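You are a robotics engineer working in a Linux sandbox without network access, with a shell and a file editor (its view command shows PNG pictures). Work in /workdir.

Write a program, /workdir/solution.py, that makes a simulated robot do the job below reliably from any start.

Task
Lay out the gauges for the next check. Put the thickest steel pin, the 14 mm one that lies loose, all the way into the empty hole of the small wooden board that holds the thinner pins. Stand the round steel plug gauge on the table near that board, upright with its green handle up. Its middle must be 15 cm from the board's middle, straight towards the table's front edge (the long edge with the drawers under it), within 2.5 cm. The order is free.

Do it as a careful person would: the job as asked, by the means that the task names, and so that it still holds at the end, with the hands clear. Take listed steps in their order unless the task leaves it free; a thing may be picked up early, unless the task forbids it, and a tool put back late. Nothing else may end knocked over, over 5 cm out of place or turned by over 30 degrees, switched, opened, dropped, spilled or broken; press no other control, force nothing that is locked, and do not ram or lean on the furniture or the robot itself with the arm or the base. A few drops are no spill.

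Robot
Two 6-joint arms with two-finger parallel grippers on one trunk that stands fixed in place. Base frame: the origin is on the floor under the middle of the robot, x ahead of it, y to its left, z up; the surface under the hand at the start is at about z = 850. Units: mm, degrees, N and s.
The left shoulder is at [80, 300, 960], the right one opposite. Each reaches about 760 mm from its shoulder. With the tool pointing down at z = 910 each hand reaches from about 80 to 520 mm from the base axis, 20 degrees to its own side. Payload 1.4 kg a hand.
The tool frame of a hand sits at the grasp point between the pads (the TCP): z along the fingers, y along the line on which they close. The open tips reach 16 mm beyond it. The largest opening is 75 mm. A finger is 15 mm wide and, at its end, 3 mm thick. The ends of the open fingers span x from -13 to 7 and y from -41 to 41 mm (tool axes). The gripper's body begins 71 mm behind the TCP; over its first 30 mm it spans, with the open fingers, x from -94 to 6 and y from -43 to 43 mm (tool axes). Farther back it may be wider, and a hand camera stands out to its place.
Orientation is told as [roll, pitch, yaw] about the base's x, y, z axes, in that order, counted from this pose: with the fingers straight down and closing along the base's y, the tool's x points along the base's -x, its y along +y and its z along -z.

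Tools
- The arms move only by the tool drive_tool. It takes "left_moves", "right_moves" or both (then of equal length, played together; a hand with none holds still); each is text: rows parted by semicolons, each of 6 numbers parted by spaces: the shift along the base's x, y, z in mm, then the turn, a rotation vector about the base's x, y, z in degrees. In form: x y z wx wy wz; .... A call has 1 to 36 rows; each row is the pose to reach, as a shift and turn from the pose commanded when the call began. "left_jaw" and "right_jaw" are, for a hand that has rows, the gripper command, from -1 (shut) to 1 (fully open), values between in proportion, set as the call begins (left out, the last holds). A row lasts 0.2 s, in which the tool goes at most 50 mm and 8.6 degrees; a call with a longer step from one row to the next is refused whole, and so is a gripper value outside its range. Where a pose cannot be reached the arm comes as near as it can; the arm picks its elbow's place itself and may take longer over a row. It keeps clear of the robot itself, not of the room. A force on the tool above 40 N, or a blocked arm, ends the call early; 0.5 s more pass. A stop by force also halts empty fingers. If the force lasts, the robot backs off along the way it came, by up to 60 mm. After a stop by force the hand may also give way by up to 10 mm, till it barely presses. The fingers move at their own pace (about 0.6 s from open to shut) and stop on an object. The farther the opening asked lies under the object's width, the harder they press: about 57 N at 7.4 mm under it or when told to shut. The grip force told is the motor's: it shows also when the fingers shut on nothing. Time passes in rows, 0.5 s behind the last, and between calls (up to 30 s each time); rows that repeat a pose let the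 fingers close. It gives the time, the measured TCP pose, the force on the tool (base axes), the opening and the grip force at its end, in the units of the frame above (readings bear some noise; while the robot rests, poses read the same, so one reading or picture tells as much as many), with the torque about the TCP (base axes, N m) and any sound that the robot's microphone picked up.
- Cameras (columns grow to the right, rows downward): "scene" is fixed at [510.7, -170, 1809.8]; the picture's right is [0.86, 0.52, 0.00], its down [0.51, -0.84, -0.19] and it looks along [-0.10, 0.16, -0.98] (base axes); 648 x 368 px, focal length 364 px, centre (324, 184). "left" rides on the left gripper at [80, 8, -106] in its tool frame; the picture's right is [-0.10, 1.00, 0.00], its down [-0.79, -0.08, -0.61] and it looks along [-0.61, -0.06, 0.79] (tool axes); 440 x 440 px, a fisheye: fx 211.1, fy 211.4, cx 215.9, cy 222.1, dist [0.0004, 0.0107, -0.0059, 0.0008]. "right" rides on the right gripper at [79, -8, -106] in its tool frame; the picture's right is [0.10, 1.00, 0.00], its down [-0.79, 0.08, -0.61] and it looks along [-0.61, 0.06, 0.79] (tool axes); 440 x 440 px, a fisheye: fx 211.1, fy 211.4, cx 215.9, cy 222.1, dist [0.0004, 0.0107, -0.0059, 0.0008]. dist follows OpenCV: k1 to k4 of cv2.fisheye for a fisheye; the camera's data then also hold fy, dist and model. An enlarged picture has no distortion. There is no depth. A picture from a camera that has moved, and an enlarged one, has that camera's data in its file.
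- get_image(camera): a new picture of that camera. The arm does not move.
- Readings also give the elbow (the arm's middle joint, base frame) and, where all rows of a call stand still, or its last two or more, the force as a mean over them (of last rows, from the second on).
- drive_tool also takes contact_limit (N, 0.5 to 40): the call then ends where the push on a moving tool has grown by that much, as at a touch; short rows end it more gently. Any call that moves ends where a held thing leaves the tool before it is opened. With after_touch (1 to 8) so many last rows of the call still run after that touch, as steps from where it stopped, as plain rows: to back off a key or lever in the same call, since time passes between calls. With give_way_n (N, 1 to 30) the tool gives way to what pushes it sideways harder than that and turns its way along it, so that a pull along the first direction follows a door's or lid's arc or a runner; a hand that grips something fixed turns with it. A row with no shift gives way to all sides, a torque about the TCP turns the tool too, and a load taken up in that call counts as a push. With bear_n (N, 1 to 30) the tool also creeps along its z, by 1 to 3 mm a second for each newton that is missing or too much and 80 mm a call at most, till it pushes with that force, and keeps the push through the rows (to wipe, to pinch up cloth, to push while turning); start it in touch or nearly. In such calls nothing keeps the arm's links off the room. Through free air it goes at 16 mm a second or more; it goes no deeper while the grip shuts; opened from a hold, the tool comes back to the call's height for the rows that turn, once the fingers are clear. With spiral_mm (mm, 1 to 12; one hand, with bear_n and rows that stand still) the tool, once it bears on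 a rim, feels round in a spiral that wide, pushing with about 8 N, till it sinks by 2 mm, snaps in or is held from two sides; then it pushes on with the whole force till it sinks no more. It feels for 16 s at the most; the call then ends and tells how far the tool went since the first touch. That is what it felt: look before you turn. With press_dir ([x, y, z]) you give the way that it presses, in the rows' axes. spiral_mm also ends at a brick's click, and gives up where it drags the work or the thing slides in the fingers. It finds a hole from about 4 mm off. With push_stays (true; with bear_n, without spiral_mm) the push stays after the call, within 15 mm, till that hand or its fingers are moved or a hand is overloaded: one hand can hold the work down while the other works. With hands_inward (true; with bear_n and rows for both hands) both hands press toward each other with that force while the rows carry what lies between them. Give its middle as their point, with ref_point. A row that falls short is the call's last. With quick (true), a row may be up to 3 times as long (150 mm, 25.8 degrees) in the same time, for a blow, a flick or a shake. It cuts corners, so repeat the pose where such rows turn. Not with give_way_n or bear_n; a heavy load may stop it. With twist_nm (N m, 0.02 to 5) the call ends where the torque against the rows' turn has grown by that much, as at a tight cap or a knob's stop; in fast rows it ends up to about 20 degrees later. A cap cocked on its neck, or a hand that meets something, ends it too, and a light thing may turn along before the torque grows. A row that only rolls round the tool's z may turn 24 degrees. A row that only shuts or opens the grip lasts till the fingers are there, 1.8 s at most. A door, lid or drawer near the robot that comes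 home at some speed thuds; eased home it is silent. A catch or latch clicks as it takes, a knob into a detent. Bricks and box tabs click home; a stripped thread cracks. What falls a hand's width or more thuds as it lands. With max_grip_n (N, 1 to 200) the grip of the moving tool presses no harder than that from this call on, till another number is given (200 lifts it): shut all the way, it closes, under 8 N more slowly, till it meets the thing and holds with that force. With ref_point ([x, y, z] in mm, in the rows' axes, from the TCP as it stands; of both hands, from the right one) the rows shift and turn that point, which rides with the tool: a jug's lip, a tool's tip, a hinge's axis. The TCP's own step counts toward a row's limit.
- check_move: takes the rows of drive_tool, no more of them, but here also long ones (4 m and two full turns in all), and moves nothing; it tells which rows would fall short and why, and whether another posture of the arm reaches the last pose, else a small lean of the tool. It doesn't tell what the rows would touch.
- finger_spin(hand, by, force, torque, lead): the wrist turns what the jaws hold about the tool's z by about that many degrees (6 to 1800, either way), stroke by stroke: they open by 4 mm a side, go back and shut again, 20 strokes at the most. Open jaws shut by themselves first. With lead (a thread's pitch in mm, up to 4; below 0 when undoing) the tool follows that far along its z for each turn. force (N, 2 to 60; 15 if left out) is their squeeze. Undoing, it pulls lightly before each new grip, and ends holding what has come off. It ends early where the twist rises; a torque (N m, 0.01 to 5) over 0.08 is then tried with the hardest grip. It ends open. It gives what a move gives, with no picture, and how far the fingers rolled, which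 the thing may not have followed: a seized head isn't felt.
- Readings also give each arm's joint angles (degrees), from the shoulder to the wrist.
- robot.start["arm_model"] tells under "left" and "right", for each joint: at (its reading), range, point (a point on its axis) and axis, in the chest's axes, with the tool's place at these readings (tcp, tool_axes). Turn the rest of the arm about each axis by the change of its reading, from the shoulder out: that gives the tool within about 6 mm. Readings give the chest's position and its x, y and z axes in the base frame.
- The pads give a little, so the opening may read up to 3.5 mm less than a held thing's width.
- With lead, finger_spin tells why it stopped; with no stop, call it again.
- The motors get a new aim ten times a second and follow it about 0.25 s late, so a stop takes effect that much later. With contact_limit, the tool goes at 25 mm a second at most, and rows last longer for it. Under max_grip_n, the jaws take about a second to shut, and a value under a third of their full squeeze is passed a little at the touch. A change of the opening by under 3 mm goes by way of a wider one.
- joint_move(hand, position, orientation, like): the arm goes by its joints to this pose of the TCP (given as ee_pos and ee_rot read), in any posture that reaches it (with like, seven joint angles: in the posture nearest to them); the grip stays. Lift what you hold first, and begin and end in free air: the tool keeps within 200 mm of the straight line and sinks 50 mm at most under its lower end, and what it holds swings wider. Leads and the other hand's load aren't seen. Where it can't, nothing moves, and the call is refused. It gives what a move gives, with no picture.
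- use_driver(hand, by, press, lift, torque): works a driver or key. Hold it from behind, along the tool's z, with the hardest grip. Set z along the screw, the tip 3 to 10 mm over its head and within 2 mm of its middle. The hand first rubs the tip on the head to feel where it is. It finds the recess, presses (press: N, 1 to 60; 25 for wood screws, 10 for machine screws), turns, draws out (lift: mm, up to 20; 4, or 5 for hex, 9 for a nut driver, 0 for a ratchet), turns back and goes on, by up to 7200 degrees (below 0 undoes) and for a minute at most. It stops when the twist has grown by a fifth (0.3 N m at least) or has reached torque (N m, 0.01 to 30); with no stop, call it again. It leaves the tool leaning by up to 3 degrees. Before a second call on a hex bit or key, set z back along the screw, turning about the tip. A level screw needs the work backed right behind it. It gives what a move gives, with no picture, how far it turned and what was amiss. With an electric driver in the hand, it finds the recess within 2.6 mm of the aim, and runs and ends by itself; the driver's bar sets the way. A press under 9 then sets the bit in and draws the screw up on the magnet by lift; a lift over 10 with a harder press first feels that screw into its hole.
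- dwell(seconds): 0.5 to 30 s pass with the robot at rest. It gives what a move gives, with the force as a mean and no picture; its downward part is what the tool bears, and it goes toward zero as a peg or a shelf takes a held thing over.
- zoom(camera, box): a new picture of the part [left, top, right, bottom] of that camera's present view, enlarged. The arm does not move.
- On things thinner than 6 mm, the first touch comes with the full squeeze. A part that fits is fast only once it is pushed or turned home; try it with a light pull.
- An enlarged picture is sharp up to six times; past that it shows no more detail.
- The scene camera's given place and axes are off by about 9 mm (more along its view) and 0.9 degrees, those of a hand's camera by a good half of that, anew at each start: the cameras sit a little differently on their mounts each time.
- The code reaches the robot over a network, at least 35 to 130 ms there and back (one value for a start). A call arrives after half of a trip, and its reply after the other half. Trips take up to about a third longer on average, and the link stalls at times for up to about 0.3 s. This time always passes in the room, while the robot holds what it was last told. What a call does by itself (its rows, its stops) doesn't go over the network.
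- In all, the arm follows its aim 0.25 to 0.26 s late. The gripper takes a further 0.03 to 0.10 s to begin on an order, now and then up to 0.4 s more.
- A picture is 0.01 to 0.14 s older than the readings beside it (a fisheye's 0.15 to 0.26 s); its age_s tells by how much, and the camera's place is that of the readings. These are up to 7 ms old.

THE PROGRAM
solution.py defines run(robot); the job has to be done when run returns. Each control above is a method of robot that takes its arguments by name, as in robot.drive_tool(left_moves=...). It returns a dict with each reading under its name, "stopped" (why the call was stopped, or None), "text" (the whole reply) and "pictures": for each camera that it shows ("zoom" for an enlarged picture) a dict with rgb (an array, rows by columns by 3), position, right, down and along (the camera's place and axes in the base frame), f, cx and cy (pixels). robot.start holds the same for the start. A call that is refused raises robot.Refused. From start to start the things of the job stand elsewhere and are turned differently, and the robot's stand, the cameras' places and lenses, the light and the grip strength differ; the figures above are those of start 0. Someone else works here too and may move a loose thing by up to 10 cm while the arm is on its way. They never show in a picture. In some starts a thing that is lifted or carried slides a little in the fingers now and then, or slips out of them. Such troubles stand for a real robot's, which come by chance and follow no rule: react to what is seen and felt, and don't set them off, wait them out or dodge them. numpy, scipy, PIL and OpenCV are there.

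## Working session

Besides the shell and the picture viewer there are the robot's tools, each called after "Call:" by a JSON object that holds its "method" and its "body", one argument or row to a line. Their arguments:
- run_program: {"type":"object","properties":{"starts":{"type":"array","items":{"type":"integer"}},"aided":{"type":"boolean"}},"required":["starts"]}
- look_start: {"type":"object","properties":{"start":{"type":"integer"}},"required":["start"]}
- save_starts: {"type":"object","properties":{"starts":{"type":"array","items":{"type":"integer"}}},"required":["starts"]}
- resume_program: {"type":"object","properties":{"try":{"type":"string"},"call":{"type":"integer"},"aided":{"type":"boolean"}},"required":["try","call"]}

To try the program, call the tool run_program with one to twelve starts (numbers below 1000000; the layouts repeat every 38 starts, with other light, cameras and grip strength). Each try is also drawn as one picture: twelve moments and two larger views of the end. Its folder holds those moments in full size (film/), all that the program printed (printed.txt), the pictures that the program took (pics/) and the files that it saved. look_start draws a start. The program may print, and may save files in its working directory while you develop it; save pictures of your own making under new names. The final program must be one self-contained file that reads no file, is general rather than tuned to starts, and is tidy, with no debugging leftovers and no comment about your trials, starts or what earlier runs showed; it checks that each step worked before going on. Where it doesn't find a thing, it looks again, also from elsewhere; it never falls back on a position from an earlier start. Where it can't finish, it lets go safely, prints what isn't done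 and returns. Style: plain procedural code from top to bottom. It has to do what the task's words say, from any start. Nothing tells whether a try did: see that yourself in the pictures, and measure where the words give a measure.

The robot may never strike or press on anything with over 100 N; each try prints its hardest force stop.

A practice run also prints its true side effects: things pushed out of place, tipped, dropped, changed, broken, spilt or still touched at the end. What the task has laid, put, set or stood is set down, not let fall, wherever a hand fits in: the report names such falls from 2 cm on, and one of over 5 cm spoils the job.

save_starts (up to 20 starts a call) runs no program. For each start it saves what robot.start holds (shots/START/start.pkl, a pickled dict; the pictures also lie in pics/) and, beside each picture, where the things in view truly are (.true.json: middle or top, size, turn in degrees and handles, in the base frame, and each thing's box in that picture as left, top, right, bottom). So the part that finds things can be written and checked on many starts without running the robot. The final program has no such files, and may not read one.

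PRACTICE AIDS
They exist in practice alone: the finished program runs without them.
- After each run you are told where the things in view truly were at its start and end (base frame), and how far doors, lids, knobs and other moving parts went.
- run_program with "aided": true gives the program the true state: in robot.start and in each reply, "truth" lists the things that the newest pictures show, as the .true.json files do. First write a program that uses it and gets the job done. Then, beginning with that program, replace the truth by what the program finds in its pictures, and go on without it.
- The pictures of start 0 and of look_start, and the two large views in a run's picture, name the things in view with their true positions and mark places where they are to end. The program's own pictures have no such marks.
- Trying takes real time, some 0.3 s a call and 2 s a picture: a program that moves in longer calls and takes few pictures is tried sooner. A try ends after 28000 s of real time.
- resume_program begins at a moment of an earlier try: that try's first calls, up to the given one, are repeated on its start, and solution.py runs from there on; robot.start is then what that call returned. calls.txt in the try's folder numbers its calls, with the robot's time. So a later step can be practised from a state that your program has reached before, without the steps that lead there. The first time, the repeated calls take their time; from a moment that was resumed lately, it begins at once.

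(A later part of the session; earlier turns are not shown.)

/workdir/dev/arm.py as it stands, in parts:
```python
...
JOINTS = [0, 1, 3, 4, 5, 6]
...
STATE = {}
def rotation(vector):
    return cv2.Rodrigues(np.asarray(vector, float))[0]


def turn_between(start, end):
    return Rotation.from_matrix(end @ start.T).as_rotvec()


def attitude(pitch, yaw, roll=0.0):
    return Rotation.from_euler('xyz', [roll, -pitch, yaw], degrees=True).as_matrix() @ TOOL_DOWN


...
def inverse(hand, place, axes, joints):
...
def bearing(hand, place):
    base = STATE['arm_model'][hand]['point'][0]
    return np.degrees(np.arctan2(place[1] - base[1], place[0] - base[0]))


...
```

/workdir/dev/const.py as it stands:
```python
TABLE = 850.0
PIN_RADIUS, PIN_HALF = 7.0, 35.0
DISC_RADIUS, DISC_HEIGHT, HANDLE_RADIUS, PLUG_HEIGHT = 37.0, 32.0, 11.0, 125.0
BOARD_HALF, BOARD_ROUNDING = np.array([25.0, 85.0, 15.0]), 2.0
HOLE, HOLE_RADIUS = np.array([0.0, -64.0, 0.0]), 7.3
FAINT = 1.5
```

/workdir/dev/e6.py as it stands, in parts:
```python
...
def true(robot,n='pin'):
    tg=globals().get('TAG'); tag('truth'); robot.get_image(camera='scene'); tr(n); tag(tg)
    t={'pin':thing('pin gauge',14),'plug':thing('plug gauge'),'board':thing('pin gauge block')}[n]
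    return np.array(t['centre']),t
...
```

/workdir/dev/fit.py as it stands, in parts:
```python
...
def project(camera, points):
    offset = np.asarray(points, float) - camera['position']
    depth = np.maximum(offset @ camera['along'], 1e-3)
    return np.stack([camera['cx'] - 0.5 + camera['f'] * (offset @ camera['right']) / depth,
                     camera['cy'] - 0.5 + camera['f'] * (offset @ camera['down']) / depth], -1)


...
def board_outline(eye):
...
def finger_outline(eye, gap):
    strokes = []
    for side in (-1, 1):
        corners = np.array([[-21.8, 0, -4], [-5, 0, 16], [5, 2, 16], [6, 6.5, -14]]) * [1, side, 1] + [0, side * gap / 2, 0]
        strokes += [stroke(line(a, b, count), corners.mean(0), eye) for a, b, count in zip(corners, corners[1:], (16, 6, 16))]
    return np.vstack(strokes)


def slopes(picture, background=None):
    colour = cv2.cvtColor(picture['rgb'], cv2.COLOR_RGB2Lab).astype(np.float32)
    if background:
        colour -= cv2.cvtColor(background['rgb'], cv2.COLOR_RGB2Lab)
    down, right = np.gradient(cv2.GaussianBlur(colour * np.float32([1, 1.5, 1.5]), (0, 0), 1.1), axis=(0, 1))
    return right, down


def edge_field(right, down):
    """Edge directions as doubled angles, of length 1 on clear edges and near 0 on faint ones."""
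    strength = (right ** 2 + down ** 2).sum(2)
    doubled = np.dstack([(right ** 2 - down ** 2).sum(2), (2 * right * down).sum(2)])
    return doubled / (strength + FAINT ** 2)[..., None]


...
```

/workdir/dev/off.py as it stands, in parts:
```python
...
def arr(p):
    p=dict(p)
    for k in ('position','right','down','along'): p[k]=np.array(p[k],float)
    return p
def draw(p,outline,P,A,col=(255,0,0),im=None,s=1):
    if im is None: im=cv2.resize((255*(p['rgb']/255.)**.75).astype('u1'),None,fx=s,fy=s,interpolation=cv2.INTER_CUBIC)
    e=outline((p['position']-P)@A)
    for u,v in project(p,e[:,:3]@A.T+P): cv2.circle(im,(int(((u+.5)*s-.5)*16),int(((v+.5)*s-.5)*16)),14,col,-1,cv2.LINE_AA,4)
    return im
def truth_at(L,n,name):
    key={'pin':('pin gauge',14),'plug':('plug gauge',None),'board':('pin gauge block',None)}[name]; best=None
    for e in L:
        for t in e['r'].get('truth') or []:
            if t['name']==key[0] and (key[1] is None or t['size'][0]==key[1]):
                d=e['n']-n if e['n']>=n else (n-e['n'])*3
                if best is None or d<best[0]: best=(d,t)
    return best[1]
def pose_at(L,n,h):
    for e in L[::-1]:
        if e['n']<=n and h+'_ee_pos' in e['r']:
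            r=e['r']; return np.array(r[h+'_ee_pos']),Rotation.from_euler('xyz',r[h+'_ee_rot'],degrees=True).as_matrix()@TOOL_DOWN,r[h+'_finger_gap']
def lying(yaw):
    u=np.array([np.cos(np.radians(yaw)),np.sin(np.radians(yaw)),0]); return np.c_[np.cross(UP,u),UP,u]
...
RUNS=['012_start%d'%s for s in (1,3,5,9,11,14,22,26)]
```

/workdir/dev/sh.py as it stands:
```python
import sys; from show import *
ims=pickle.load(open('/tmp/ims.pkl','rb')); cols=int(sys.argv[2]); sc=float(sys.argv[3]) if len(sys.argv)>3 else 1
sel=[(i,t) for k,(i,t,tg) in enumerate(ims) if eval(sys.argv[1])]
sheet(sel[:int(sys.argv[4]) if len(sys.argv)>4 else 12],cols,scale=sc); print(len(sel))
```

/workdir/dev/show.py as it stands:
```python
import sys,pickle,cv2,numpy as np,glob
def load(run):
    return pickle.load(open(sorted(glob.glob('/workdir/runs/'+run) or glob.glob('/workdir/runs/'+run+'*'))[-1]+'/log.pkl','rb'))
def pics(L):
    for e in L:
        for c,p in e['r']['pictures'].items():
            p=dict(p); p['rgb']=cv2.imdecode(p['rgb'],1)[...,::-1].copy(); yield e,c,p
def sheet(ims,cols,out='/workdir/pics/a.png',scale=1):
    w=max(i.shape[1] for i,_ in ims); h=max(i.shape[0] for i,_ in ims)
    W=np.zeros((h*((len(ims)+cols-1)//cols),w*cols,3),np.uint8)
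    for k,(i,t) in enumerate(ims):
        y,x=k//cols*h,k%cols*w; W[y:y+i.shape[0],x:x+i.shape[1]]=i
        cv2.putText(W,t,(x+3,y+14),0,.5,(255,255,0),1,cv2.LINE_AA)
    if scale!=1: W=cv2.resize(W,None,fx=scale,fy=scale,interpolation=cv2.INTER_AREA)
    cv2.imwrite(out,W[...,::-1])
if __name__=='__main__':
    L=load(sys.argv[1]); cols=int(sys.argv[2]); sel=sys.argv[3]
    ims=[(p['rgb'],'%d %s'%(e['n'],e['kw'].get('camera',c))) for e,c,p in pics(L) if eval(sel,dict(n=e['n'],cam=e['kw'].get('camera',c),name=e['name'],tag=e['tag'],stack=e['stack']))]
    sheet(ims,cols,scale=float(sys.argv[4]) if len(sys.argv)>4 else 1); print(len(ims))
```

View /workdir/pics/a.png

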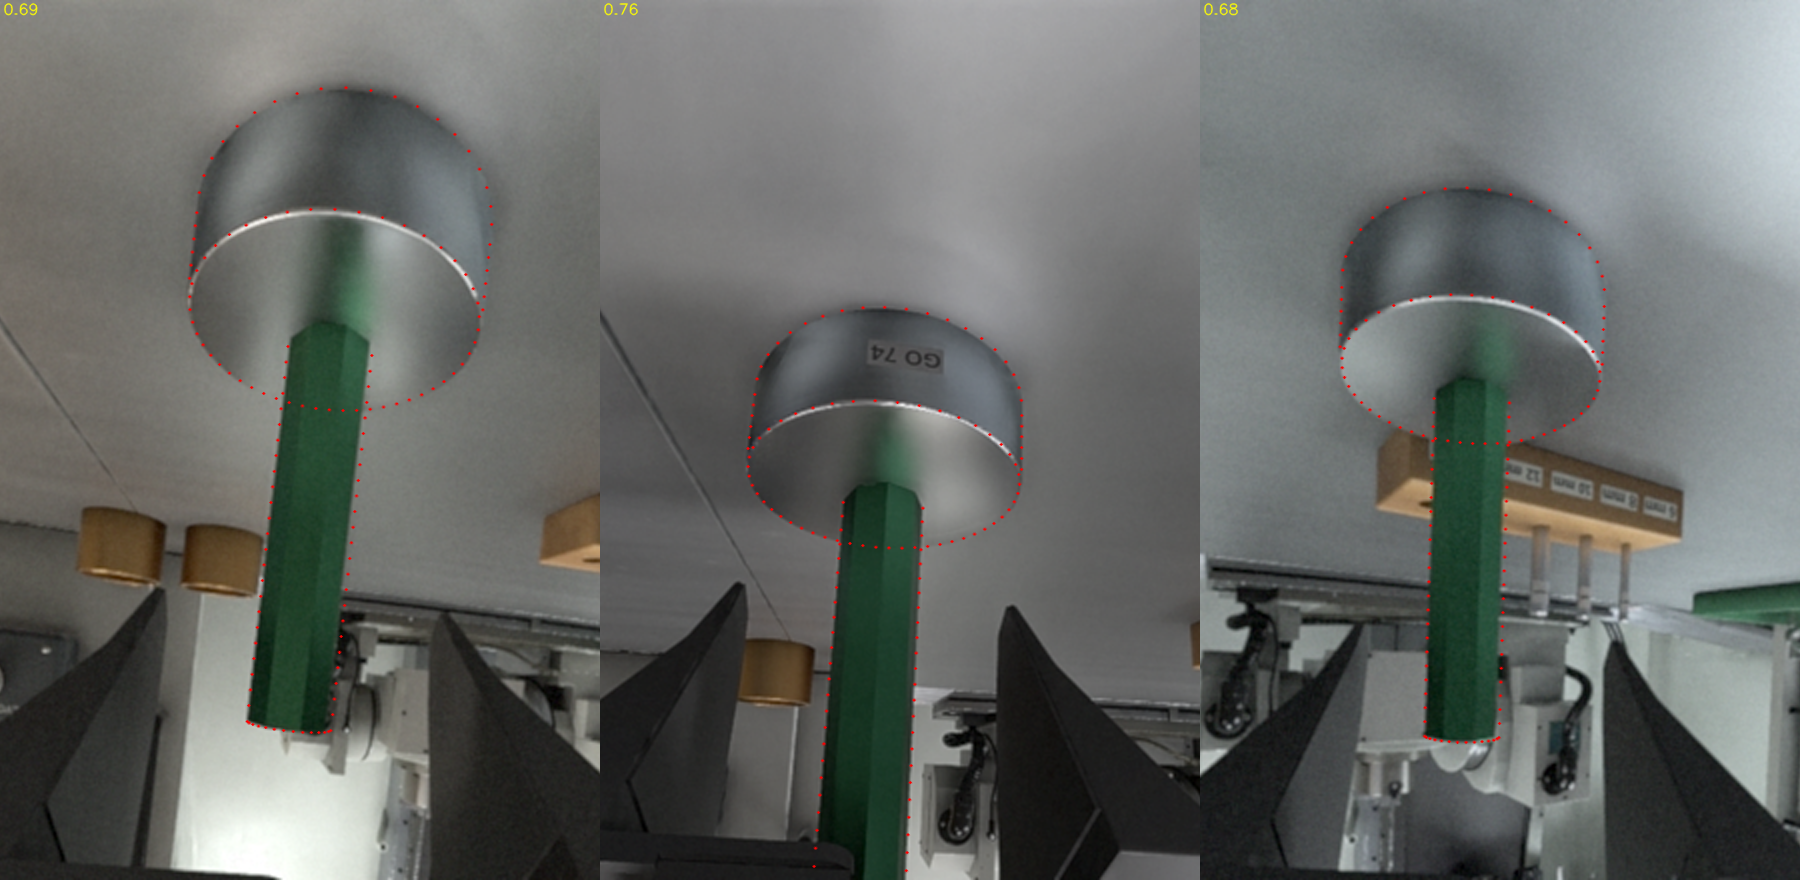

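```bash
cd /workdir/dev; sed -i 's/37.0, 32.0, 11.0, 125.0/37.0, 23.0, 10.7, 125.0/' const.py; cat >> off.py <<'E'
def mounts(L):
    out={}
    for e,c,p in pics(L):
        if e['tag']=='cal' and e['name']=='zoom':
            h=e['kw']['camera']; T,A0,gap=pose_at(L,e['n'],h); p=arr(p)
            P,A,q=fit(p,lambda eye: finger_outline(eye,gap),T,A0,[6,6,6],[.01,.01,.01]); out[h]=(P-T)@A0
    return out
def corrected(L,e,p,M):
    p=arr(p); h=e['kw']['camera']
    if h in M: T,A0,gap=pose_at(L,e['n'],h); p['position']=p['position']-A0@M[h]
    return p
E
cat > t4.py <<'E'
exec(open('/workdir/dev/off.py').read())
ims=[]
for run in ['012_start1','012_start9']:
    L=load(run); M=mounts(L)
    for e,c,p in pics(L):
        if e['name']=='zoom' and e['tag'] in('hole1','hole2','hole3','hole4','hand3'):
            p=corrected(L,e,p,M); T,R,gap=pose_at(L,e['n'],'right'); im=None; s=2
            if e['tag']!='hand3':
                t=truth_at(L,e['n'],'board'); B=np.array(t['centre'])+[0,0,15]
                if e['tag'] in('hole1','hole2'): PB,AB,q=fit(p,board_outline,B,np.eye(3),[15,15,15],[4,4,4])
                else: PB,AB,q=fit(p,board_outline,PB,AB,[1,1,1],[.3,.3,.3])
                print(e['tag'],'hole',np.round(PB+AB@HOLE-B-HOLE,2),np.round(np.degrees(turn_between(np.eye(3),AB)),2),'q%.2f'%q); im=draw(p,board_outline,PB,AB,s=s)
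            A0=R@attitude(64,0).T; P,A,q=fit(p,pin_outline,T-25*A0[:,2],A0,[6,1,6],[1.5,6,.01])
            print('    ',e['tag'],'pin tip in tool',np.round((P-35*A[:,2]-T)@A0,2),np.round(np.degrees(turn_between(A0,A))@A0,2),'q%.2f'%q)
            ims.append((draw(p,pin_outline,P,A,(0,255,0),im,s=s),e['tag'],e['tag']))
pickle.dump(ims,open('/tmp/ims.pkl','wb'))
E
python3 t4.py; python3 sh.py "k in (2,3,7,8)" 2 0.9
```

```text
     hand3 pin tip in tool [  0.4   2.  -58. ] [ 1.7 -0.6  0. ] q0.89
hole1 hole [ 0.9 -0.8  0.5] [1.1 1.  0.4] q0.88
     hole1 pin tip in tool [ -1.1   1.5 -57.7] [ 0.8  1.6 -0. ] q0.76
hole2 hole [ 2.1 -1.6 -0.4] [ 1.1 -0.1  0.7] q0.78
     hole2 pin tip in tool [ -1.2   1.5 -57.3] [ 1.3 -1.5  0. ] q0.55
hole3 hole [ 2.4 -1.6 -0.5] [1.2 0.  0.7] q0.24
     hole3 pin tip in tool [  0.7   1.7 -58.1] [ 1.5 -1.5  0. ] q0.79
hole4 hole [ 2.9 -1.6 -0.6] [1.1 0.1 0.8] q0.17
     hole4 pin tip in tool [  0.9   1.5 -58.1] [ 1.2 -1.3  0. ] q0.37
     hand3 pin tip in tool [ -1.1   0.3 -61.2] [-0.1  6.   0. ] q0.77
hole1 hole [ 5.6 -5.9 -0.2] [-2.1 -0.3  1.1] q0.76
     hole1 pin tip in tool [  1.4   0.8 -61.3] [ 0.4  3.4 -0. ] q0.73
hole2 hole [ 6.  -5.1 -1.2] [-2.  -1.1  1.3] q0.78
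     hole2 pin tip in tool [ -1.7   0.4 -60.4] [ 0.4  2.9 -0. ] q0.52
hole3 hole [ 6.3 -5.1 -1.3] [-1.9 -1.   1.3] q0.28
     hole3 pin tip in tool [ -0.8   0.6 -61.2] [ 0.2  5.7 -0. ] q0.75
hole4 hole [ 6.6 -5.2 -1.4] [-1.9 -0.9  1.3] q0.17
     hole4 pin tip in tool [ -2.1   0.2 -60.7] [0.1 4.5 0. ] q0.39
4
```

View /workdir/pics/a.png

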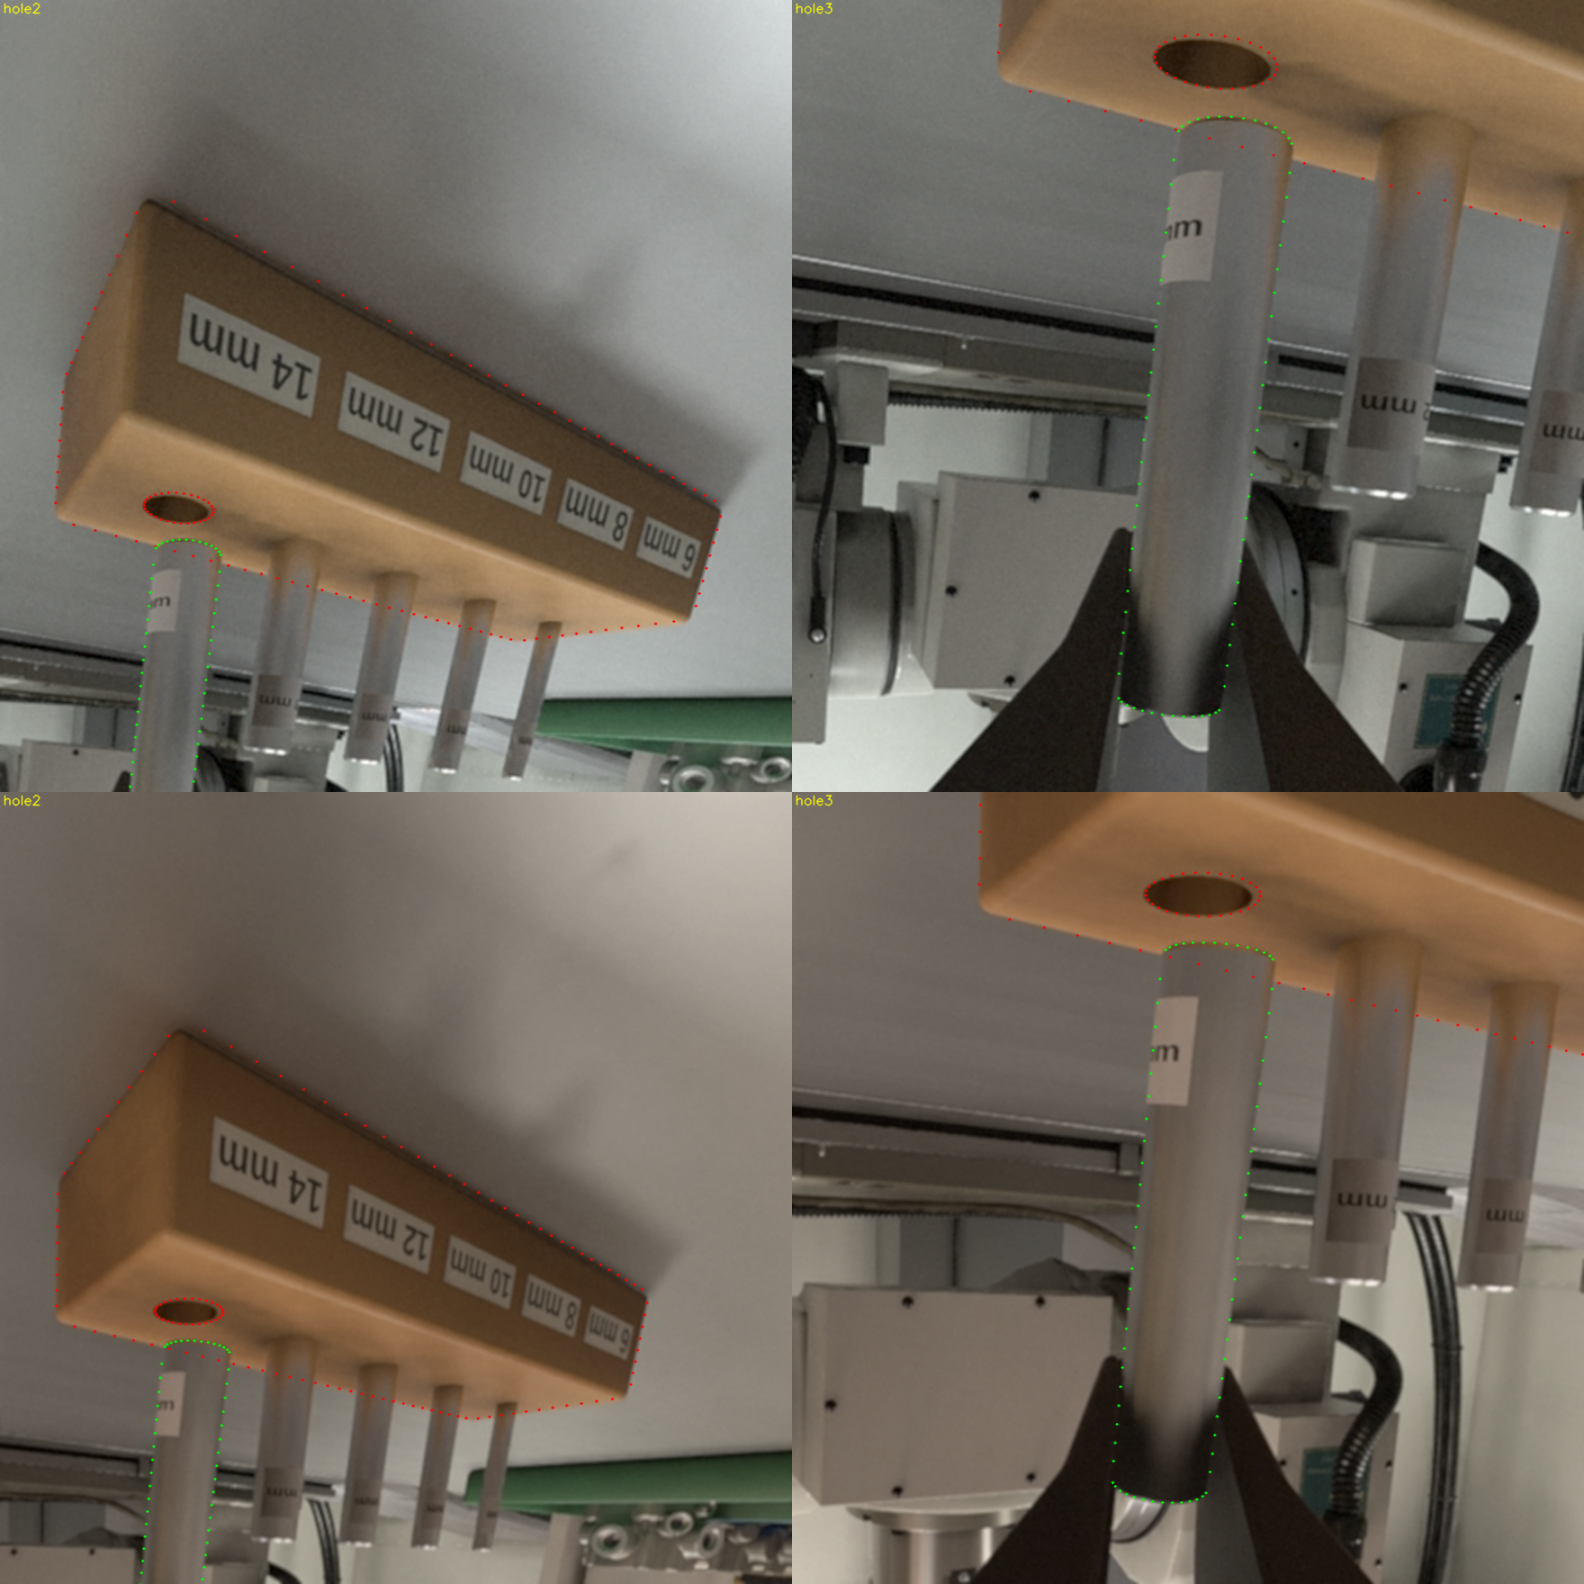

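```bash
cd /workdir/dev; cat > t5.py <<'E'
exec(open('/workdir/dev/off.py').read())
np.set_printoptions(precision=2,suppress=True)
from scipy.optimize import least_squares
def hole_edge(p,P,A):
    # subpixel contour of the hole in the board plane
    g=cv2.cvtColor(p['rgb'],cv2.COLOR_RGB2GRAY).astype('f4'); out=[]
    for a in np.arange(0,360,6):
        r=np.arange(5,9.5,.02); d=np.array([np.cos(np.radians(a)),np.sin(np.radians(a)),0])
        px=project(p,P+(HOLE+r[:,None]*d)@A.T).astype('f4')
        v=cv2.remap(g,px[None],None,cv2.INTER_CUBIC)[0]; lo,hi=v[10:50].mean(),v[-50:].mean()
        k=np.argmax(v>(lo+hi)/2); out.append(r[k]*d[:2])
    out=np.array(out); f=least_squares(lambda x:np.linalg.norm(out-x[:2],axis=1)-x[2],[0,0,7],loss='soft_l1',f_scale=.1)
    return f.x,np.std(f.fun)
nohole=lambda eye:board_outline(eye)[30:]
for BOARD_ROUNDING in (0.5,1.2,2,3):
  print('rounding',BOARD_ROUNDING)
  for run in RUNS:
    L=load(run)
    for e,c,p in pics(L):
        if e['name']=='zoom' and e['tag'] in('hole1','hole2','hole3','hole4','sboard'):
            p=arr(p); t=truth_at(L,e['n'],'board'); B=np.array(t['centre'])+[0,0,15]
            if e['tag'] in('hole1','hole2','sboard'): PB,AB,q=fit(p,nohole,B,np.eye(3),[15,15,15],[4,4,4] if e['tag']!='sboard' else [.6,.6,4])
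            if e['tag']!='sboard' or run in RUNS[:3]: print('  ',run[9:],e['tag'],PB-B,'q%.2f'%q,*hole_edge(p,PB,AB))
E
python3 t5.py | cut -c1-90; python3 - <<'E'
import sys; sys.path.insert(0,'/workdir/dev')
from show import *
L=load('012_start1'); ims=[]
for e,c,p in pics(L):
    if e['tag']=='hole4' and e['name']=='zoom': ims.append((cv2.resize((255*(p['rgb'][20:220,130:340]/255.)**.6).astype('u1'),None,fx=4,fy=4,interpolation=cv2.INTER_CUBIC),''))
    if e['tag']=='hole2' and e['name']=='zoom': ims.append((cv2.resize((255*(p['rgb'][95:295,20:230]/255.)**.6).astype('u1'),None,fx=4,fy=4,interpolation=cv2.INTER_CUBIC),''))
sheet(ims,2)
E
```

```text
rounding 0.5
   1 sboard [ -3.29 -16.45 -13.74] q0.93 [-0.09 -0.61  6.97] 0.07684227972765748
   1 hole1 [-5.49 -1.66 -2.86] q0.92 [ 0.44 -0.17  6.95] 0.05792297257669542
   1 hole2 [-4.92 -2.32 -3.18] q0.84 [ 0.88 -0.09  6.99] 0.07271347248871442
   1 hole3 [-4.92 -2.32 -3.18] q0.84 [ 1.01 -0.11  7.05] 0.07097757357319856
   1 hole4 [-4.92 -2.32 -3.18] q0.84 [ 1.05 -0.24  7.1 ] 0.06190055342777735
   3 sboard [-18.94 -10.71 -12.85] q0.93 [ 0.21 -0.12  6.97] 0.06012929949544458
   5 sboard [ -0.72   3.32 -20.5 ] q0.92 [ 0.06 -0.26  6.87] 0.08597085548180365
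   9 hole1 [ 1.31 -1.75 -4.49] q0.75 [0.13 1.01 6.97] 0.06197211164230335
   9 hole2 [ 1.49  0.92 -5.26] q0.81 [ 0.77 -0.33  6.95] 0.05936023399500577
   9 hole3 [ 1.49  0.92 -5.26] q0.81 [ 0.8  -0.41  7.  ] 0.050791920860664364
   9 hole4 [ 1.49  0.92 -5.26] q0.81 [ 0.86 -0.43  7.08] 0.056284232701579465
rounding 1.2
   1 sboard [ -4.5  -15.84 -11.3 ] q0.92 [-0.03 -0.36  6.95] 0.07508013281397803
   1 hole1 [-6.31 -1.95 -2.4 ] q0.90 [ 0.44 -0.3   6.86] 0.053970327520106234
   1 hole2 [-5.53 -2.61 -3.01] q0.86 [ 0.94 -0.04  6.92] 0.09623238821667178
   1 hole3 [-5.53 -2.61 -3.01] q0.86 [ 1.08 -0.06  6.96] 0.1060033690248704
   1 hole4 [-5.53 -2.61 -3.01] q0.86 [ 1.14 -0.19  6.99] 0.10631047875616502
   3 sboard [-19.94 -11.33 -10.  ] q0.94 [0.13 0.   6.95] 0.05878106815264094
   5 sboard [ -1.56   3.31 -19.45] q0.94 [ 0.23 -0.2   6.86] 0.08115926306445488
   9 hole1 [ 0.4  -2.49 -3.83] q0.75 [0.06 0.98 6.9 ] 0.05897859492019027
   9 hole2 [ 0.78  0.37 -4.98] q0.82 [ 0.78 -0.32  6.87] 0.07306572064625713
   9 hole3 [ 0.78  0.37 -4.98] q0.82 [ 0.82 -0.39  6.91] 0.07760072794237673
   9 hole4 [ 0.78  0.37 -4.98] q0.82 [ 0.88 -0.42  6.98] 0.08451622451600944
rounding 2
   1 sboard [ -6.   -15.09  -8.2 ] q0.92 [-0.05 -0.04  6.93] 0.0770295384236382
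   1 hole1 [-7.21 -2.28 -1.91] q0.93 [ 0.47 -0.4   6.77] 0.07074339053845567
   1 hole2 [-6.37 -2.93 -2.76] q0.82 [ 1.04 -0.07  6.86] 0.11799994278823565
   1 hole3 [-6.37 -2.93 -2.76] q0.82 [ 1.19 -0.09  6.88] 0.18482844476495394
   1 hole4 [-6.37 -2.93 -2.76] q0.82 [ 1.23 -0.21  6.93] 0.1758355455149981
   3 sboard [-21.08 -12.06  -6.73] q0.93 [0.06 0.15 6.93] 0.05479965167769921
   5 sboard [ -2.92   3.27 -17.24] q0.95 [ 0.29 -0.06  6.84] 0.07917083192154288
   9 hole1 [-0.32 -1.04 -3.68] q0.79 [ 0.29 -0.75  6.8 ] 0.08383209767433304
   9 hole2 [-0.03 -0.22 -4.72] q0.80 [ 0.82 -0.29  6.8 ] 0.09794261877208402
   9 hole3 [-0.03 -0.22 -4.72] q0.80 [ 0.87 -0.36  6.81] 0.11733265765931783
   9 hole4 [-0.03 -0.22 -4.72] q0.80 [ 0.95 -0.38  6.87] 0.12685345602870876
rounding 3
   1 sboard [ -7.84 -14.18  -4.47] q0.93 [-0.06  0.35  6.9 ] 0.08588327873296282
   1 hole1 [-8.37 -2.69 -1.34] q0.92 [ 0.56 -0.47  6.66] 0.11203088392271712
   1 hole2 [-7.25 -3.3  -2.55] q0.79 [0.99 0.   6.84] 0.5316618672572206
   1 hole3 [-7.25 -3.3  -2.55] q0.79 [ 1.03 -0.05  6.93] 0.3559213879611319
   1 hole4 [-7.25 -3.3  -2.55] q0.79 [ 1.06 -0.16  6.98] 0.2925724839340291
   3 sboard [-22.39 -12.89  -3.  ] q0.93 [-0.02  0.32  6.9 ] 0.05949526774918006
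   5 sboard [ -4.54   3.24 -14.63] q0.97 [0.36 0.09 6.83] 0.07779801093922321
   9 hole1 [-1.56 -1.87 -2.87] q0.80 [ 0.24 -0.84  6.71] 0.13574455317560508
   9 hole2 [-1.07 -0.99 -4.35] q0.79 [ 0.83 -0.25  6.7 ] 0.14085277307838598
   9 hole3 [-1.07 -0.99 -4.35] q0.79 [ 0.89 -0.3   6.69] 0.16080983454705128
   9 hole4 [-1.07 -0.99 -4.35] q0.79 [ 0.98 -0.32  6.74] 0.17698416405161999
```

View /workdir/pics/a.png

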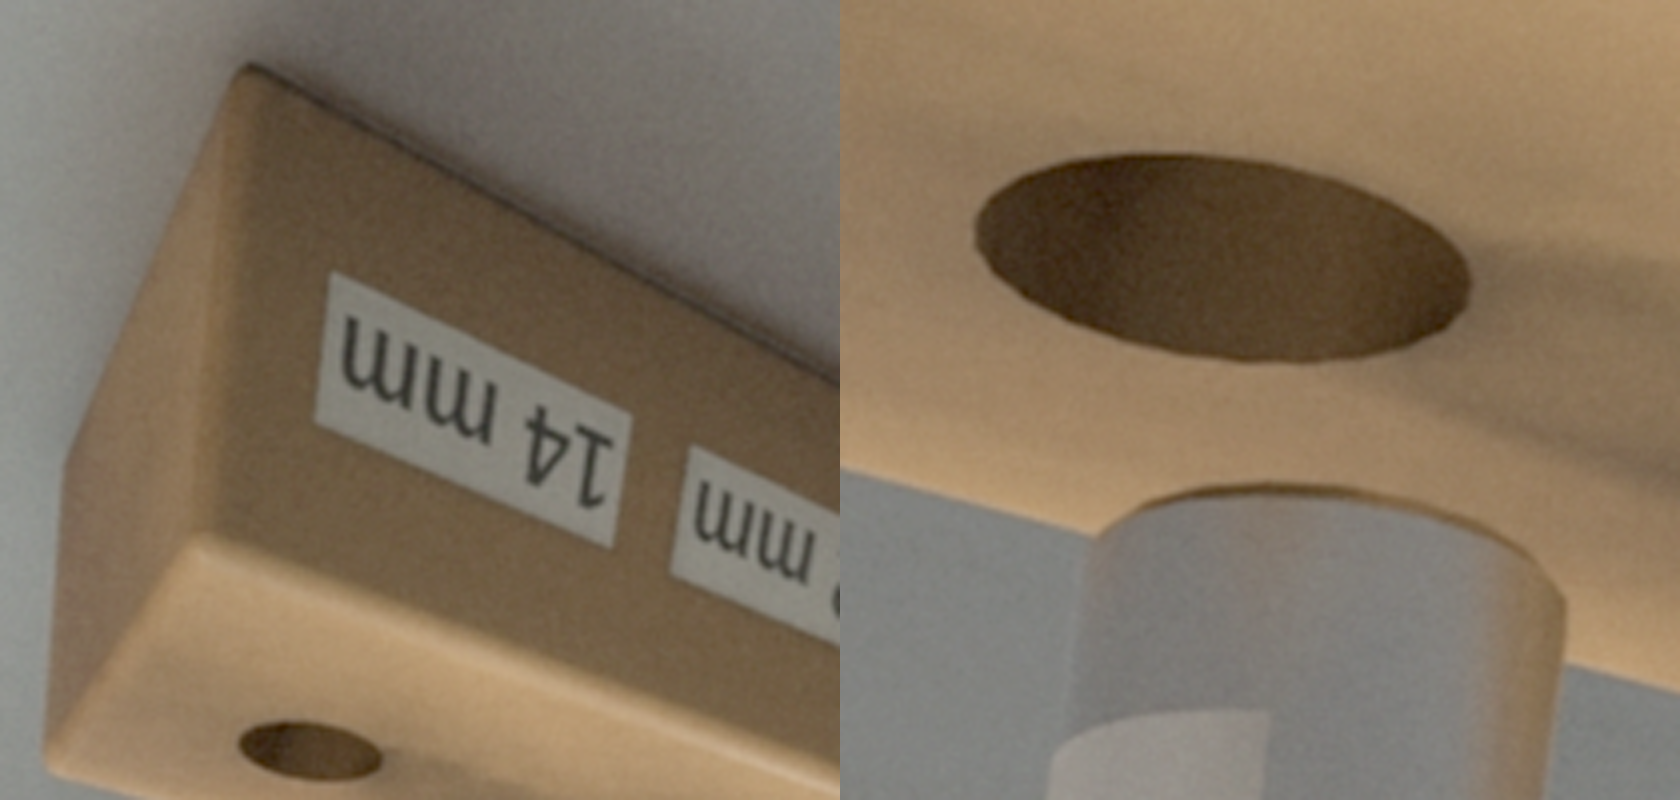

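```bash
cd /workdir/dev; cat > const.py <<'E'
TABLE = 850.0
PIN_RADIUS, PIN_HALF = 7.0, 35.0
DISC_RADIUS, DISC_HEIGHT, HANDLE_RADIUS, PLUG_HEIGHT = 37.0, 23.0, 10.7, 125.0
BOARD_HALF, BOARD_ROUNDING = np.array([25.0, 85.0, 15.0]), 1.5
HOLE, HOLE_RADIUS, HOLE_DEPTH = np.array([0.0, -64.0, 0.0]), 7.1, 22.0
FAINT = 1.5
E
cat > top.py <<'E'

GRID = np.stack(np.meshgrid(np.arange(220, 860, 2.0), np.arange(-460, 520, 2.0), indexing='ij'), -1)


def top_view(picture, height):
    """The picture laid out on the level grid at that height over the table."""
    pixels = project(picture, np.dstack([GRID, np.full(GRID.shape[:2], TABLE + height)]))
    return cv2.remap(picture['rgb'], pixels.astype(np.float32), None, cv2.INTER_CUBIC, borderMode=cv2.BORDER_REPLICATE)


def patches(picture, height, hues, saturation):
    """Patches of one colour as (middle, long side, short side, direction of the long side)."""
    view = cv2.GaussianBlur(top_view(picture, height), (0, 0), 1).astype(np.float32) + 8
    hue, strength, _ = cv2.split(cv2.cvtColor(view / np.median(view[80:240], (0, 1)), cv2.COLOR_RGB2HSV))
    mask = np.uint8((hue > hues[0]) & (hue < hues[1]) & (strength > saturation))
    mask = cv2.morphologyEx(cv2.morphologyEx(mask, cv2.MORPH_CLOSE, np.ones((5, 5))), cv2.MORPH_OPEN, np.ones((4, 4)))
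    found = []
    for contour in cv2.findContours(mask, cv2.RETR_EXTERNAL, cv2.CHAIN_APPROX_NONE)[0]:
        middle, sides, angle = cv2.minAreaRect(np.float32(GRID[contour[:, 0, 1], contour[:, 0, 0]]))
        found.append((np.array(middle), max(sides), min(sides), angle + 90 * (sides[1] > sides[0])))
    return found


def board_guesses(picture):
    wood = sorted(patches(picture, 20, (5, 45), 0.25), key=lambda patch: abs(patch[1] - 175) + abs(patch[2] - 55))
    return [(np.r_[middle, TABLE + 2 * BOARD_HALF[2]], upright(angle % 180 + turn)) for middle, _, _, angle in wood[:3] for turn in (-90, 90)]


def plug_guesses(picture):
    green = [patch for patch in patches(picture, 90, (90, 175), 0.2) if patch[1] < 130]
    green.sort(key=lambda patch: abs(patch[2] - 22) + np.linalg.norm(patch[0] - [500, -100]) / 30)
    return [(np.r_[middle, TABLE], np.eye(3)) for middle, *_ in green[:4]]


def pin_guesses(picture):
    """Short straight bars in the top view, the clearest first."""
    along_y, along_x = slopes({'rgb': top_view(picture, PIN_RADIUS)})
    field = edge_field(along_x / 2, along_y / 2)
    x, y = np.mgrid[-64:65:2, -64:65:2]
    yaws, scores = np.arange(0, 180, 10), []
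    for yaw in np.radians(yaws):
        along, across = np.abs(x * np.cos(yaw) + y * np.sin(yaw)), np.abs(y * np.cos(yaw) - x * np.sin(yaw))
        bar, ends, beside = (along < 33) & (across < 9), (along > 42) & (along < 62) & (across < 9), (along < 33) & (abs(across - 19) < 5)
        kernel = bar / bar.sum() - ends / ends.sum() - 0.5 * beside / beside.sum()
        scores.append(cv2.filter2D(np.maximum(field @ [-np.cos(2 * yaw), -np.sin(2 * yaw)], 0), -1, kernel))
    score, best, guesses = np.max(scores, 0), np.argmax(scores, 0), []
    for _ in range(12):
        spot = np.unravel_index(np.argmax(score), score.shape)
        guesses.append((np.r_[GRID[spot], TABLE + PIN_RADIUS], lying(yaws[best[spot]]), score[spot]))
        score[np.linalg.norm(GRID - GRID[spot], axis=2) < 30] = -1
    return guesses


def front_edge(picture, board):
    """The first long straight edge between the board and the robot: a point on it and the way out over it."""
    contrast = np.linalg.norm(slopes({'rgb': top_view(picture, 0)})[1], axis=2)
    columns = np.flatnonzero(np.abs(GRID[0, :, 1] - board[1]) < 260)
    rows = np.flatnonzero(GRID[:, 0, 0] < board[0] - 120)
    leans = np.radians(np.arange(-15, 15.1, 0.25))
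    lines = np.array([np.median(contrast[np.clip(np.rint(rows[:, None] - np.tan(lean) * (columns - columns.mean())), 0, None).astype(int),
                                         columns], 1) for lean in leans])
    last = np.flatnonzero(lines.max(0) > 0.4 * lines.max())[-1]
    near = lines[:, max(last - 4, 0):last + 1]
    lean = leans[np.argmax(near.max(1))]
    return np.array([GRID[rows[last], 0, 0], board[1], TABLE]), -np.array([np.cos(lean), np.sin(lean), 0])
E
cat > t6.py <<'E'
exec(open('/workdir/dev/off.py').read()); upright=rz; exec(open('/workdir/dev/top.py').read())
import json
def rank(gs,T,tol):
    for k,g in enumerate(gs):
        d=np.linalg.norm(g[0][:2]-T[:2])
        if d<tol: return '%d(%2d)'%(k,d)+(' %.2f/%.2f'%(g[2],gs[1 if k==0 else 0][2]) if len(g)>2 else '')
    return 'NONE'
def test(name,p,tr):
    get=lambda n,s=None:next((np.array(t['centre']) for t in tr if t['name']==n and (s is None or t['size'][0]==s)),None)
    b,g,n=get('pin gauge block'),get('plug gauge'),get('pin gauge',14)
    if b is None and get('pin gauge',10) is not None: b=get('pin gauge',10)
    bg=board_guesses(p); e,d=front_edge(p,bg[0][0])
    print(name,'board',rank(bg,b,35) if b is not None else '-','yaw %.0f'%np.degrees(np.arctan2(bg[0][1][1,0],bg[0][1][0,0])),'plug',rank(plug_guesses(p),g,45) if g is not None else '-','pin',rank(pin_guesses(p),n,35) if n is not None else '-','edge %.0f %.1f'%(bg[0][0][0]-e[0],np.degrees(np.arctan2(-d[1],-d[0]))))
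for s in range(38):
    d=pickle.load(open('/workdir/shots/%d/start.pkl'%s,'rb')); test(s,arr(d['pictures']['scene']),json.load(open(glob.glob('/workdir/shots/%d/pics/*scene.true.json'%s)[0]))['things'])
for run in RUNS:
    for e,c,p in pics(load(run)):
        if e['n']==5: test(run,arr(p),e['r']['truth'])
E
python3 t6.py
```

```text
0 board 0(19) yaw 0 plug 0(19) pin 0(19) 0.76/0.61 edge 299 0.0
1 board 0(12) yaw -1 plug 0(13) pin 0(13) 0.77/0.69 edge 297 -0.5
2 board 0( 4) yaw -1 plug 0( 9) pin 0( 7) 0.69/0.56 edge 298 -0.5
3 board 0(23) yaw 0 plug 0(20) pin 0(29) 0.69/0.63 edge 297 0.0
4 board 0(11) yaw 0 plug 0( 8) pin 1(15) 0.68/0.71 edge 296 0.2
5 board 0(13) yaw 0 plug 0(18) pin 0( 9) 0.58/0.58 edge 293 0.8
6 board 0( 3) yaw 1 plug 0( 1) pin 0( 6) 0.69/0.67 edge 297 0.5
7 board 0(14) yaw -1 plug 0(15) pin 0(17) 0.79/0.77 edge 298 -0.2
8 board 0(17) yaw 0 plug 0(18) pin 0(19) 0.68/0.63 edge 299 -0.5
9 board 0(24) yaw -1 plug 0(21) pin 0(20) 0.72/0.58 edge 296 -0.2
10 board 0( 6) yaw 0 plug 0( 8) pin 0( 3) 0.69/0.64 edge 304 -0.5
11 board 0(18) yaw -1 plug 0(22) pin 0(13) 0.75/0.63 edge 298 -0.2
12 board 0(21) yaw 0 plug 0(25) pin 0(22) 0.77/0.65 edge 300 0.2
13 board 0( 9) yaw 0 plug 0( 7) pin 0(14) 0.64/0.60 edge 298 -0.8
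14 board 0( 3) yaw 0 plug 0( 5) pin NONE edge 300 -0.5
15 board 0(13) yaw 0 plug 0(22) pin 1( 8) 0.68/0.72 edge 294 0.0
16 board 0(26) yaw 0 plug 0(27) pin 0(25) 0.75/0.70 edge 295 -0.2
17 board 0( 8) yaw 0 plug 0( 4) pin 0( 7) 0.78/0.65 edge 294 -0.5
18 board 0(23) yaw 0 plug 0(29) pin 0(23) 0.77/0.63 edge 302 -0.8
19 board 0(11) yaw 0 plug 0( 6) pin 1( 9) 0.50/0.55 edge 299 0.2
20 board 0(14) yaw 0 plug 0( 8) pin 0(12) 0.62/0.61 edge 307 -0.2
21 board 0(13) yaw -1 plug 0(19) pin 1(15) 0.58/0.65 edge 297 -0.2
22 board 0( 9) yaw 0 plug 0(14) pin 0( 6) 0.66/0.57 edge 296 -0.5
23 board 0(21) yaw 0 plug 0(16) pin 0(21) 0.81/0.74 edge 298 -0.2
24 board 0(26) yaw 0 plug 0(21) pin 4(19) 0.56/0.75 edge 300 -0.2
25 board 0(10) yaw 0 plug 0( 3) pin 1(16) 0.63/0.64 edge 295 -0.5
26 board 0(13) yaw 0 plug 0(10) pin 0(20) 0.72/0.63 edge 294 -0.8
27 board 0( 5) yaw 0 plug 0( 9) pin 9( 7) 0.48/0.64 edge 297 0.0
28 board 0(14) yaw 0 plug 0( 7) pin 0(12) 0.73/0.70 edge 300 -0.8
29 board 0( 9) yaw 0 plug 0( 6) pin 2( 3) 0.62/0.66 edge 300 0.5
30 board 0(32) yaw 0 plug 0(25) pin 1(22) 0.65/0.84 edge 308 0.0
31 board 0(16) yaw 0 plug 0(18) pin 0(12) 0.85/0.64 edge 298 0.0
32 board 0(24) yaw 0 plug 0(22) pin 0(23) 0.65/0.62 edge 305 -0.2
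33 board 0(22) yaw -2 plug 0(13) pin 0(19) 0.69/0.60 edge 305 -1.2
34 board 0(28) yaw 0 plug 0(22) pin 0(16) 0.71/0.55 edge 303 1.2
35 board 0(18) yaw 0 plug 0(15) pin 0(13) 0.69/0.62 edge 302 0.0
36 board 0(18) yaw 0 plug 0(22) pin 1(17) 0.69/0.69 edge 294 0.5
37 board 0(10) yaw 0 plug 0( 7) pin 2( 7) 0.61/0.73 edge 302 -0.2
012_start1 board - yaw -1 plug 0(10) pin 0(13) 0.70/0.59 edge 297 -0.5
012_start3 board - yaw 0 plug 0(14) pin 0(29) 0.65/0.52 edge 298 1.0
012_start5 board - yaw 0 plug 0(18) pin 0( 8) 0.59/0.59 edge 293 0.5
012_start9 board - yaw -1 plug 0(21) pin 0(20) 0.69/0.54 edge 297 -0.2
012_start11 board - yaw 0 plug 0(22) pin 0(13) 0.75/0.47 edge 298 0.0
012_start14 board - yaw 0 plug 0( 4) pin 4( 2) 0.45/0.50 edge 300 -0.5
012_start22 board - yaw 0 plug 0(15) pin 0( 9) 0.78/0.47 edge 298 -0.8
012_start26 board - yaw 0 plug 0(11) pin 0(14) 0.69/0.63 edge 294 -0.8
```

```bash
cd /workdir/dev; cat > t7.py <<'E'
exec(open('/workdir/dev/off.py').read())
d=pickle.load(open('/workdir/shots/0/start.pkl','rb')); STATE.update(d)
print({h:(np.round(STATE['arm_model'][h]['range']).tolist(),np.round(STATE['arm_model'][h]['point']).tolist()) for h in ['left']})
def ok(h,P,R):
    q0=np.radians(STATE['arm_model'][h]['at'])[JOINTS]; q0[0]=np.radians(bearing(h,P))
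    q,m=inverse(h,np.array(P,float),R,q0); return m<1
t=time.time()
for z in (1050,1100,1150):
    print('z',z,' per cell: right62, left a=8,20,35 (yaw -15)')
    for x in (400,440,480,520):
        print(x,' '.join(''.join('x' if v else '.' for v in [ok('right',(x,y,z),attitude(62,bearing('right',(x,y))))]+[all(ok('left',(x,y,z-49-dz),attitude(90+a,bearing('left',(x,y))-15)) for dz in (-15,60)) for a in (8,20,35)]) for y in range(-120,201,40)))
print('left pick: min pitch for yaw rel. to bearing 0,45,90 ; by distance')
for r in (250,300,400,450,500,530,560,600,640):
    out=[]
    for rel in (0,30,60,90):
        u=np.array([np.cos(np.radians(rel)),np.sin(np.radians(rel)),0]); res='--'
        for a,roll in sorted([(a,ro) for a in (8,15,22,30,38) for ro in (0,-10,-20)],key=lambda k:k[0]+abs(k[1])*1.5):
            R=rotation(u*np.radians(roll))@attitude(a,rel)
            if all(ok('left',(80+r,300,866+dz),R) for dz in (0,70)): res='%d/%d'%(a,roll); break
        out.append(res)
    print(r,out)
print('insertion: pitches reachable');
for P in [(580,-84),(630,-34),(680,16),(700,30),(740,30),(760,80)]:
    print(P,[a for a in range(50,80,2) if all(ok('right',(*P,z),attitude(a,bearing('right',P))) for z in (912,960))],[a for a in range(50,80,4) if ok('right',(*P,1010),attitude(a,bearing('right',P)))])
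print(time.time()-t)
E
python3 t7.py
```

```text
{'left': ([[-148.0, 173.0], [-88.0, 118.0], [0.0, 0.0], [2.0, 175.0], [-88.0, 88.0], [2.0, 178.0], [-118.0, 118.0]], [[60.0, 300.0, -41.0], [80.0, 300.0, 0.0], [80.0, 300.0, 0.0], [197.0, 299.0, 236.0], [441.0, 298.0, 171.0], [479.0, 298.0, 96.0], [439.0, 299.0, 61.0]])}
z 1050  per cell: right62, left a=8,20,35 (yaw -15)
400 xx.. xx.. x... x... x... x... x... x... x...
440 xx.. xx.. xx.. x... x... x... x... x... x...
480 xx.. xx.. xx.. xx.. x... x... x... x... x...
520 xx.. xx.. xx.. xx.. xx.. xx.. x... x... ....
z 1100  per cell: right62, left a=8,20,35 (yaw -15)
400 xx.. xx.. xx.. xx.. xx.. xx.. xx.. xx.. xx..
440 xx.. xx.. xx.. xx.. xx.. xx.. xx.. xx.. xx..
480 xxx. xx.. xx.. xx.. xx.. xx.. xx.. xx.. .x..
520 xxx. xxx. xx.. xx.. xx.. xx.. xx.. .x.. .x..
z 1150  per cell: right62, left a=8,20,35 (yaw -15)
400 xxx. xx.. xx.. xx.. xx.. xx.. xx.. xx.. .x..
440 xxx. xxx. xx.. xx.. xx.. xx.. xx.. xx.. .x..
480 xxx. xxx. xxx. xxx. xx.. xx.. xx.. .x.. .x..
520 xxx. xxx. xxx. xxx. xxx. xx.. .x.. .x.. .x..
left pick: min pitch for yaw rel. to bearing 0,45,90 ; by distance
250 ['8/0', '8/0', '8/0', '8/0']
300 ['8/0', '8/0', '8/0', '8/0']
400 ['8/0', '8/0', '8/0', '8/0']
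450 ['8/0', '8/0', '8/0', '8/0']
500 ['22/0', '22/0', '15/-10', '8/-10']
530 ['30/0', '30/0', '22/-10', '8/-20']
560 ['38/0', '38/0', '22/-20', '--']
600 ['--', '38/-20', '38/-20', '--']
640 ['--', '--', '--', '--']
insertion: pitches reachable
(580, -84) [50, 52, 54, 56, 58, 60, 62, 64, 66, 68, 70, 72, 74, 76, 78] [50, 54, 58, 62, 66, 70, 74, 78]
(630, -34) [50, 52, 54, 56, 58, 60, 62, 64, 66, 68, 70, 72, 74, 76, 78] [50, 54, 58, 62, 66, 70, 74, 78]
(680, 16) [60, 62, 64, 66, 68, 70, 72, 74, 76, 78] [66, 70, 74, 78]
(700, 30) [68, 70, 72, 74, 76, 78] [74, 78]
(740, 30) [] []
(760, 80) [] []
5.93945837020874
```

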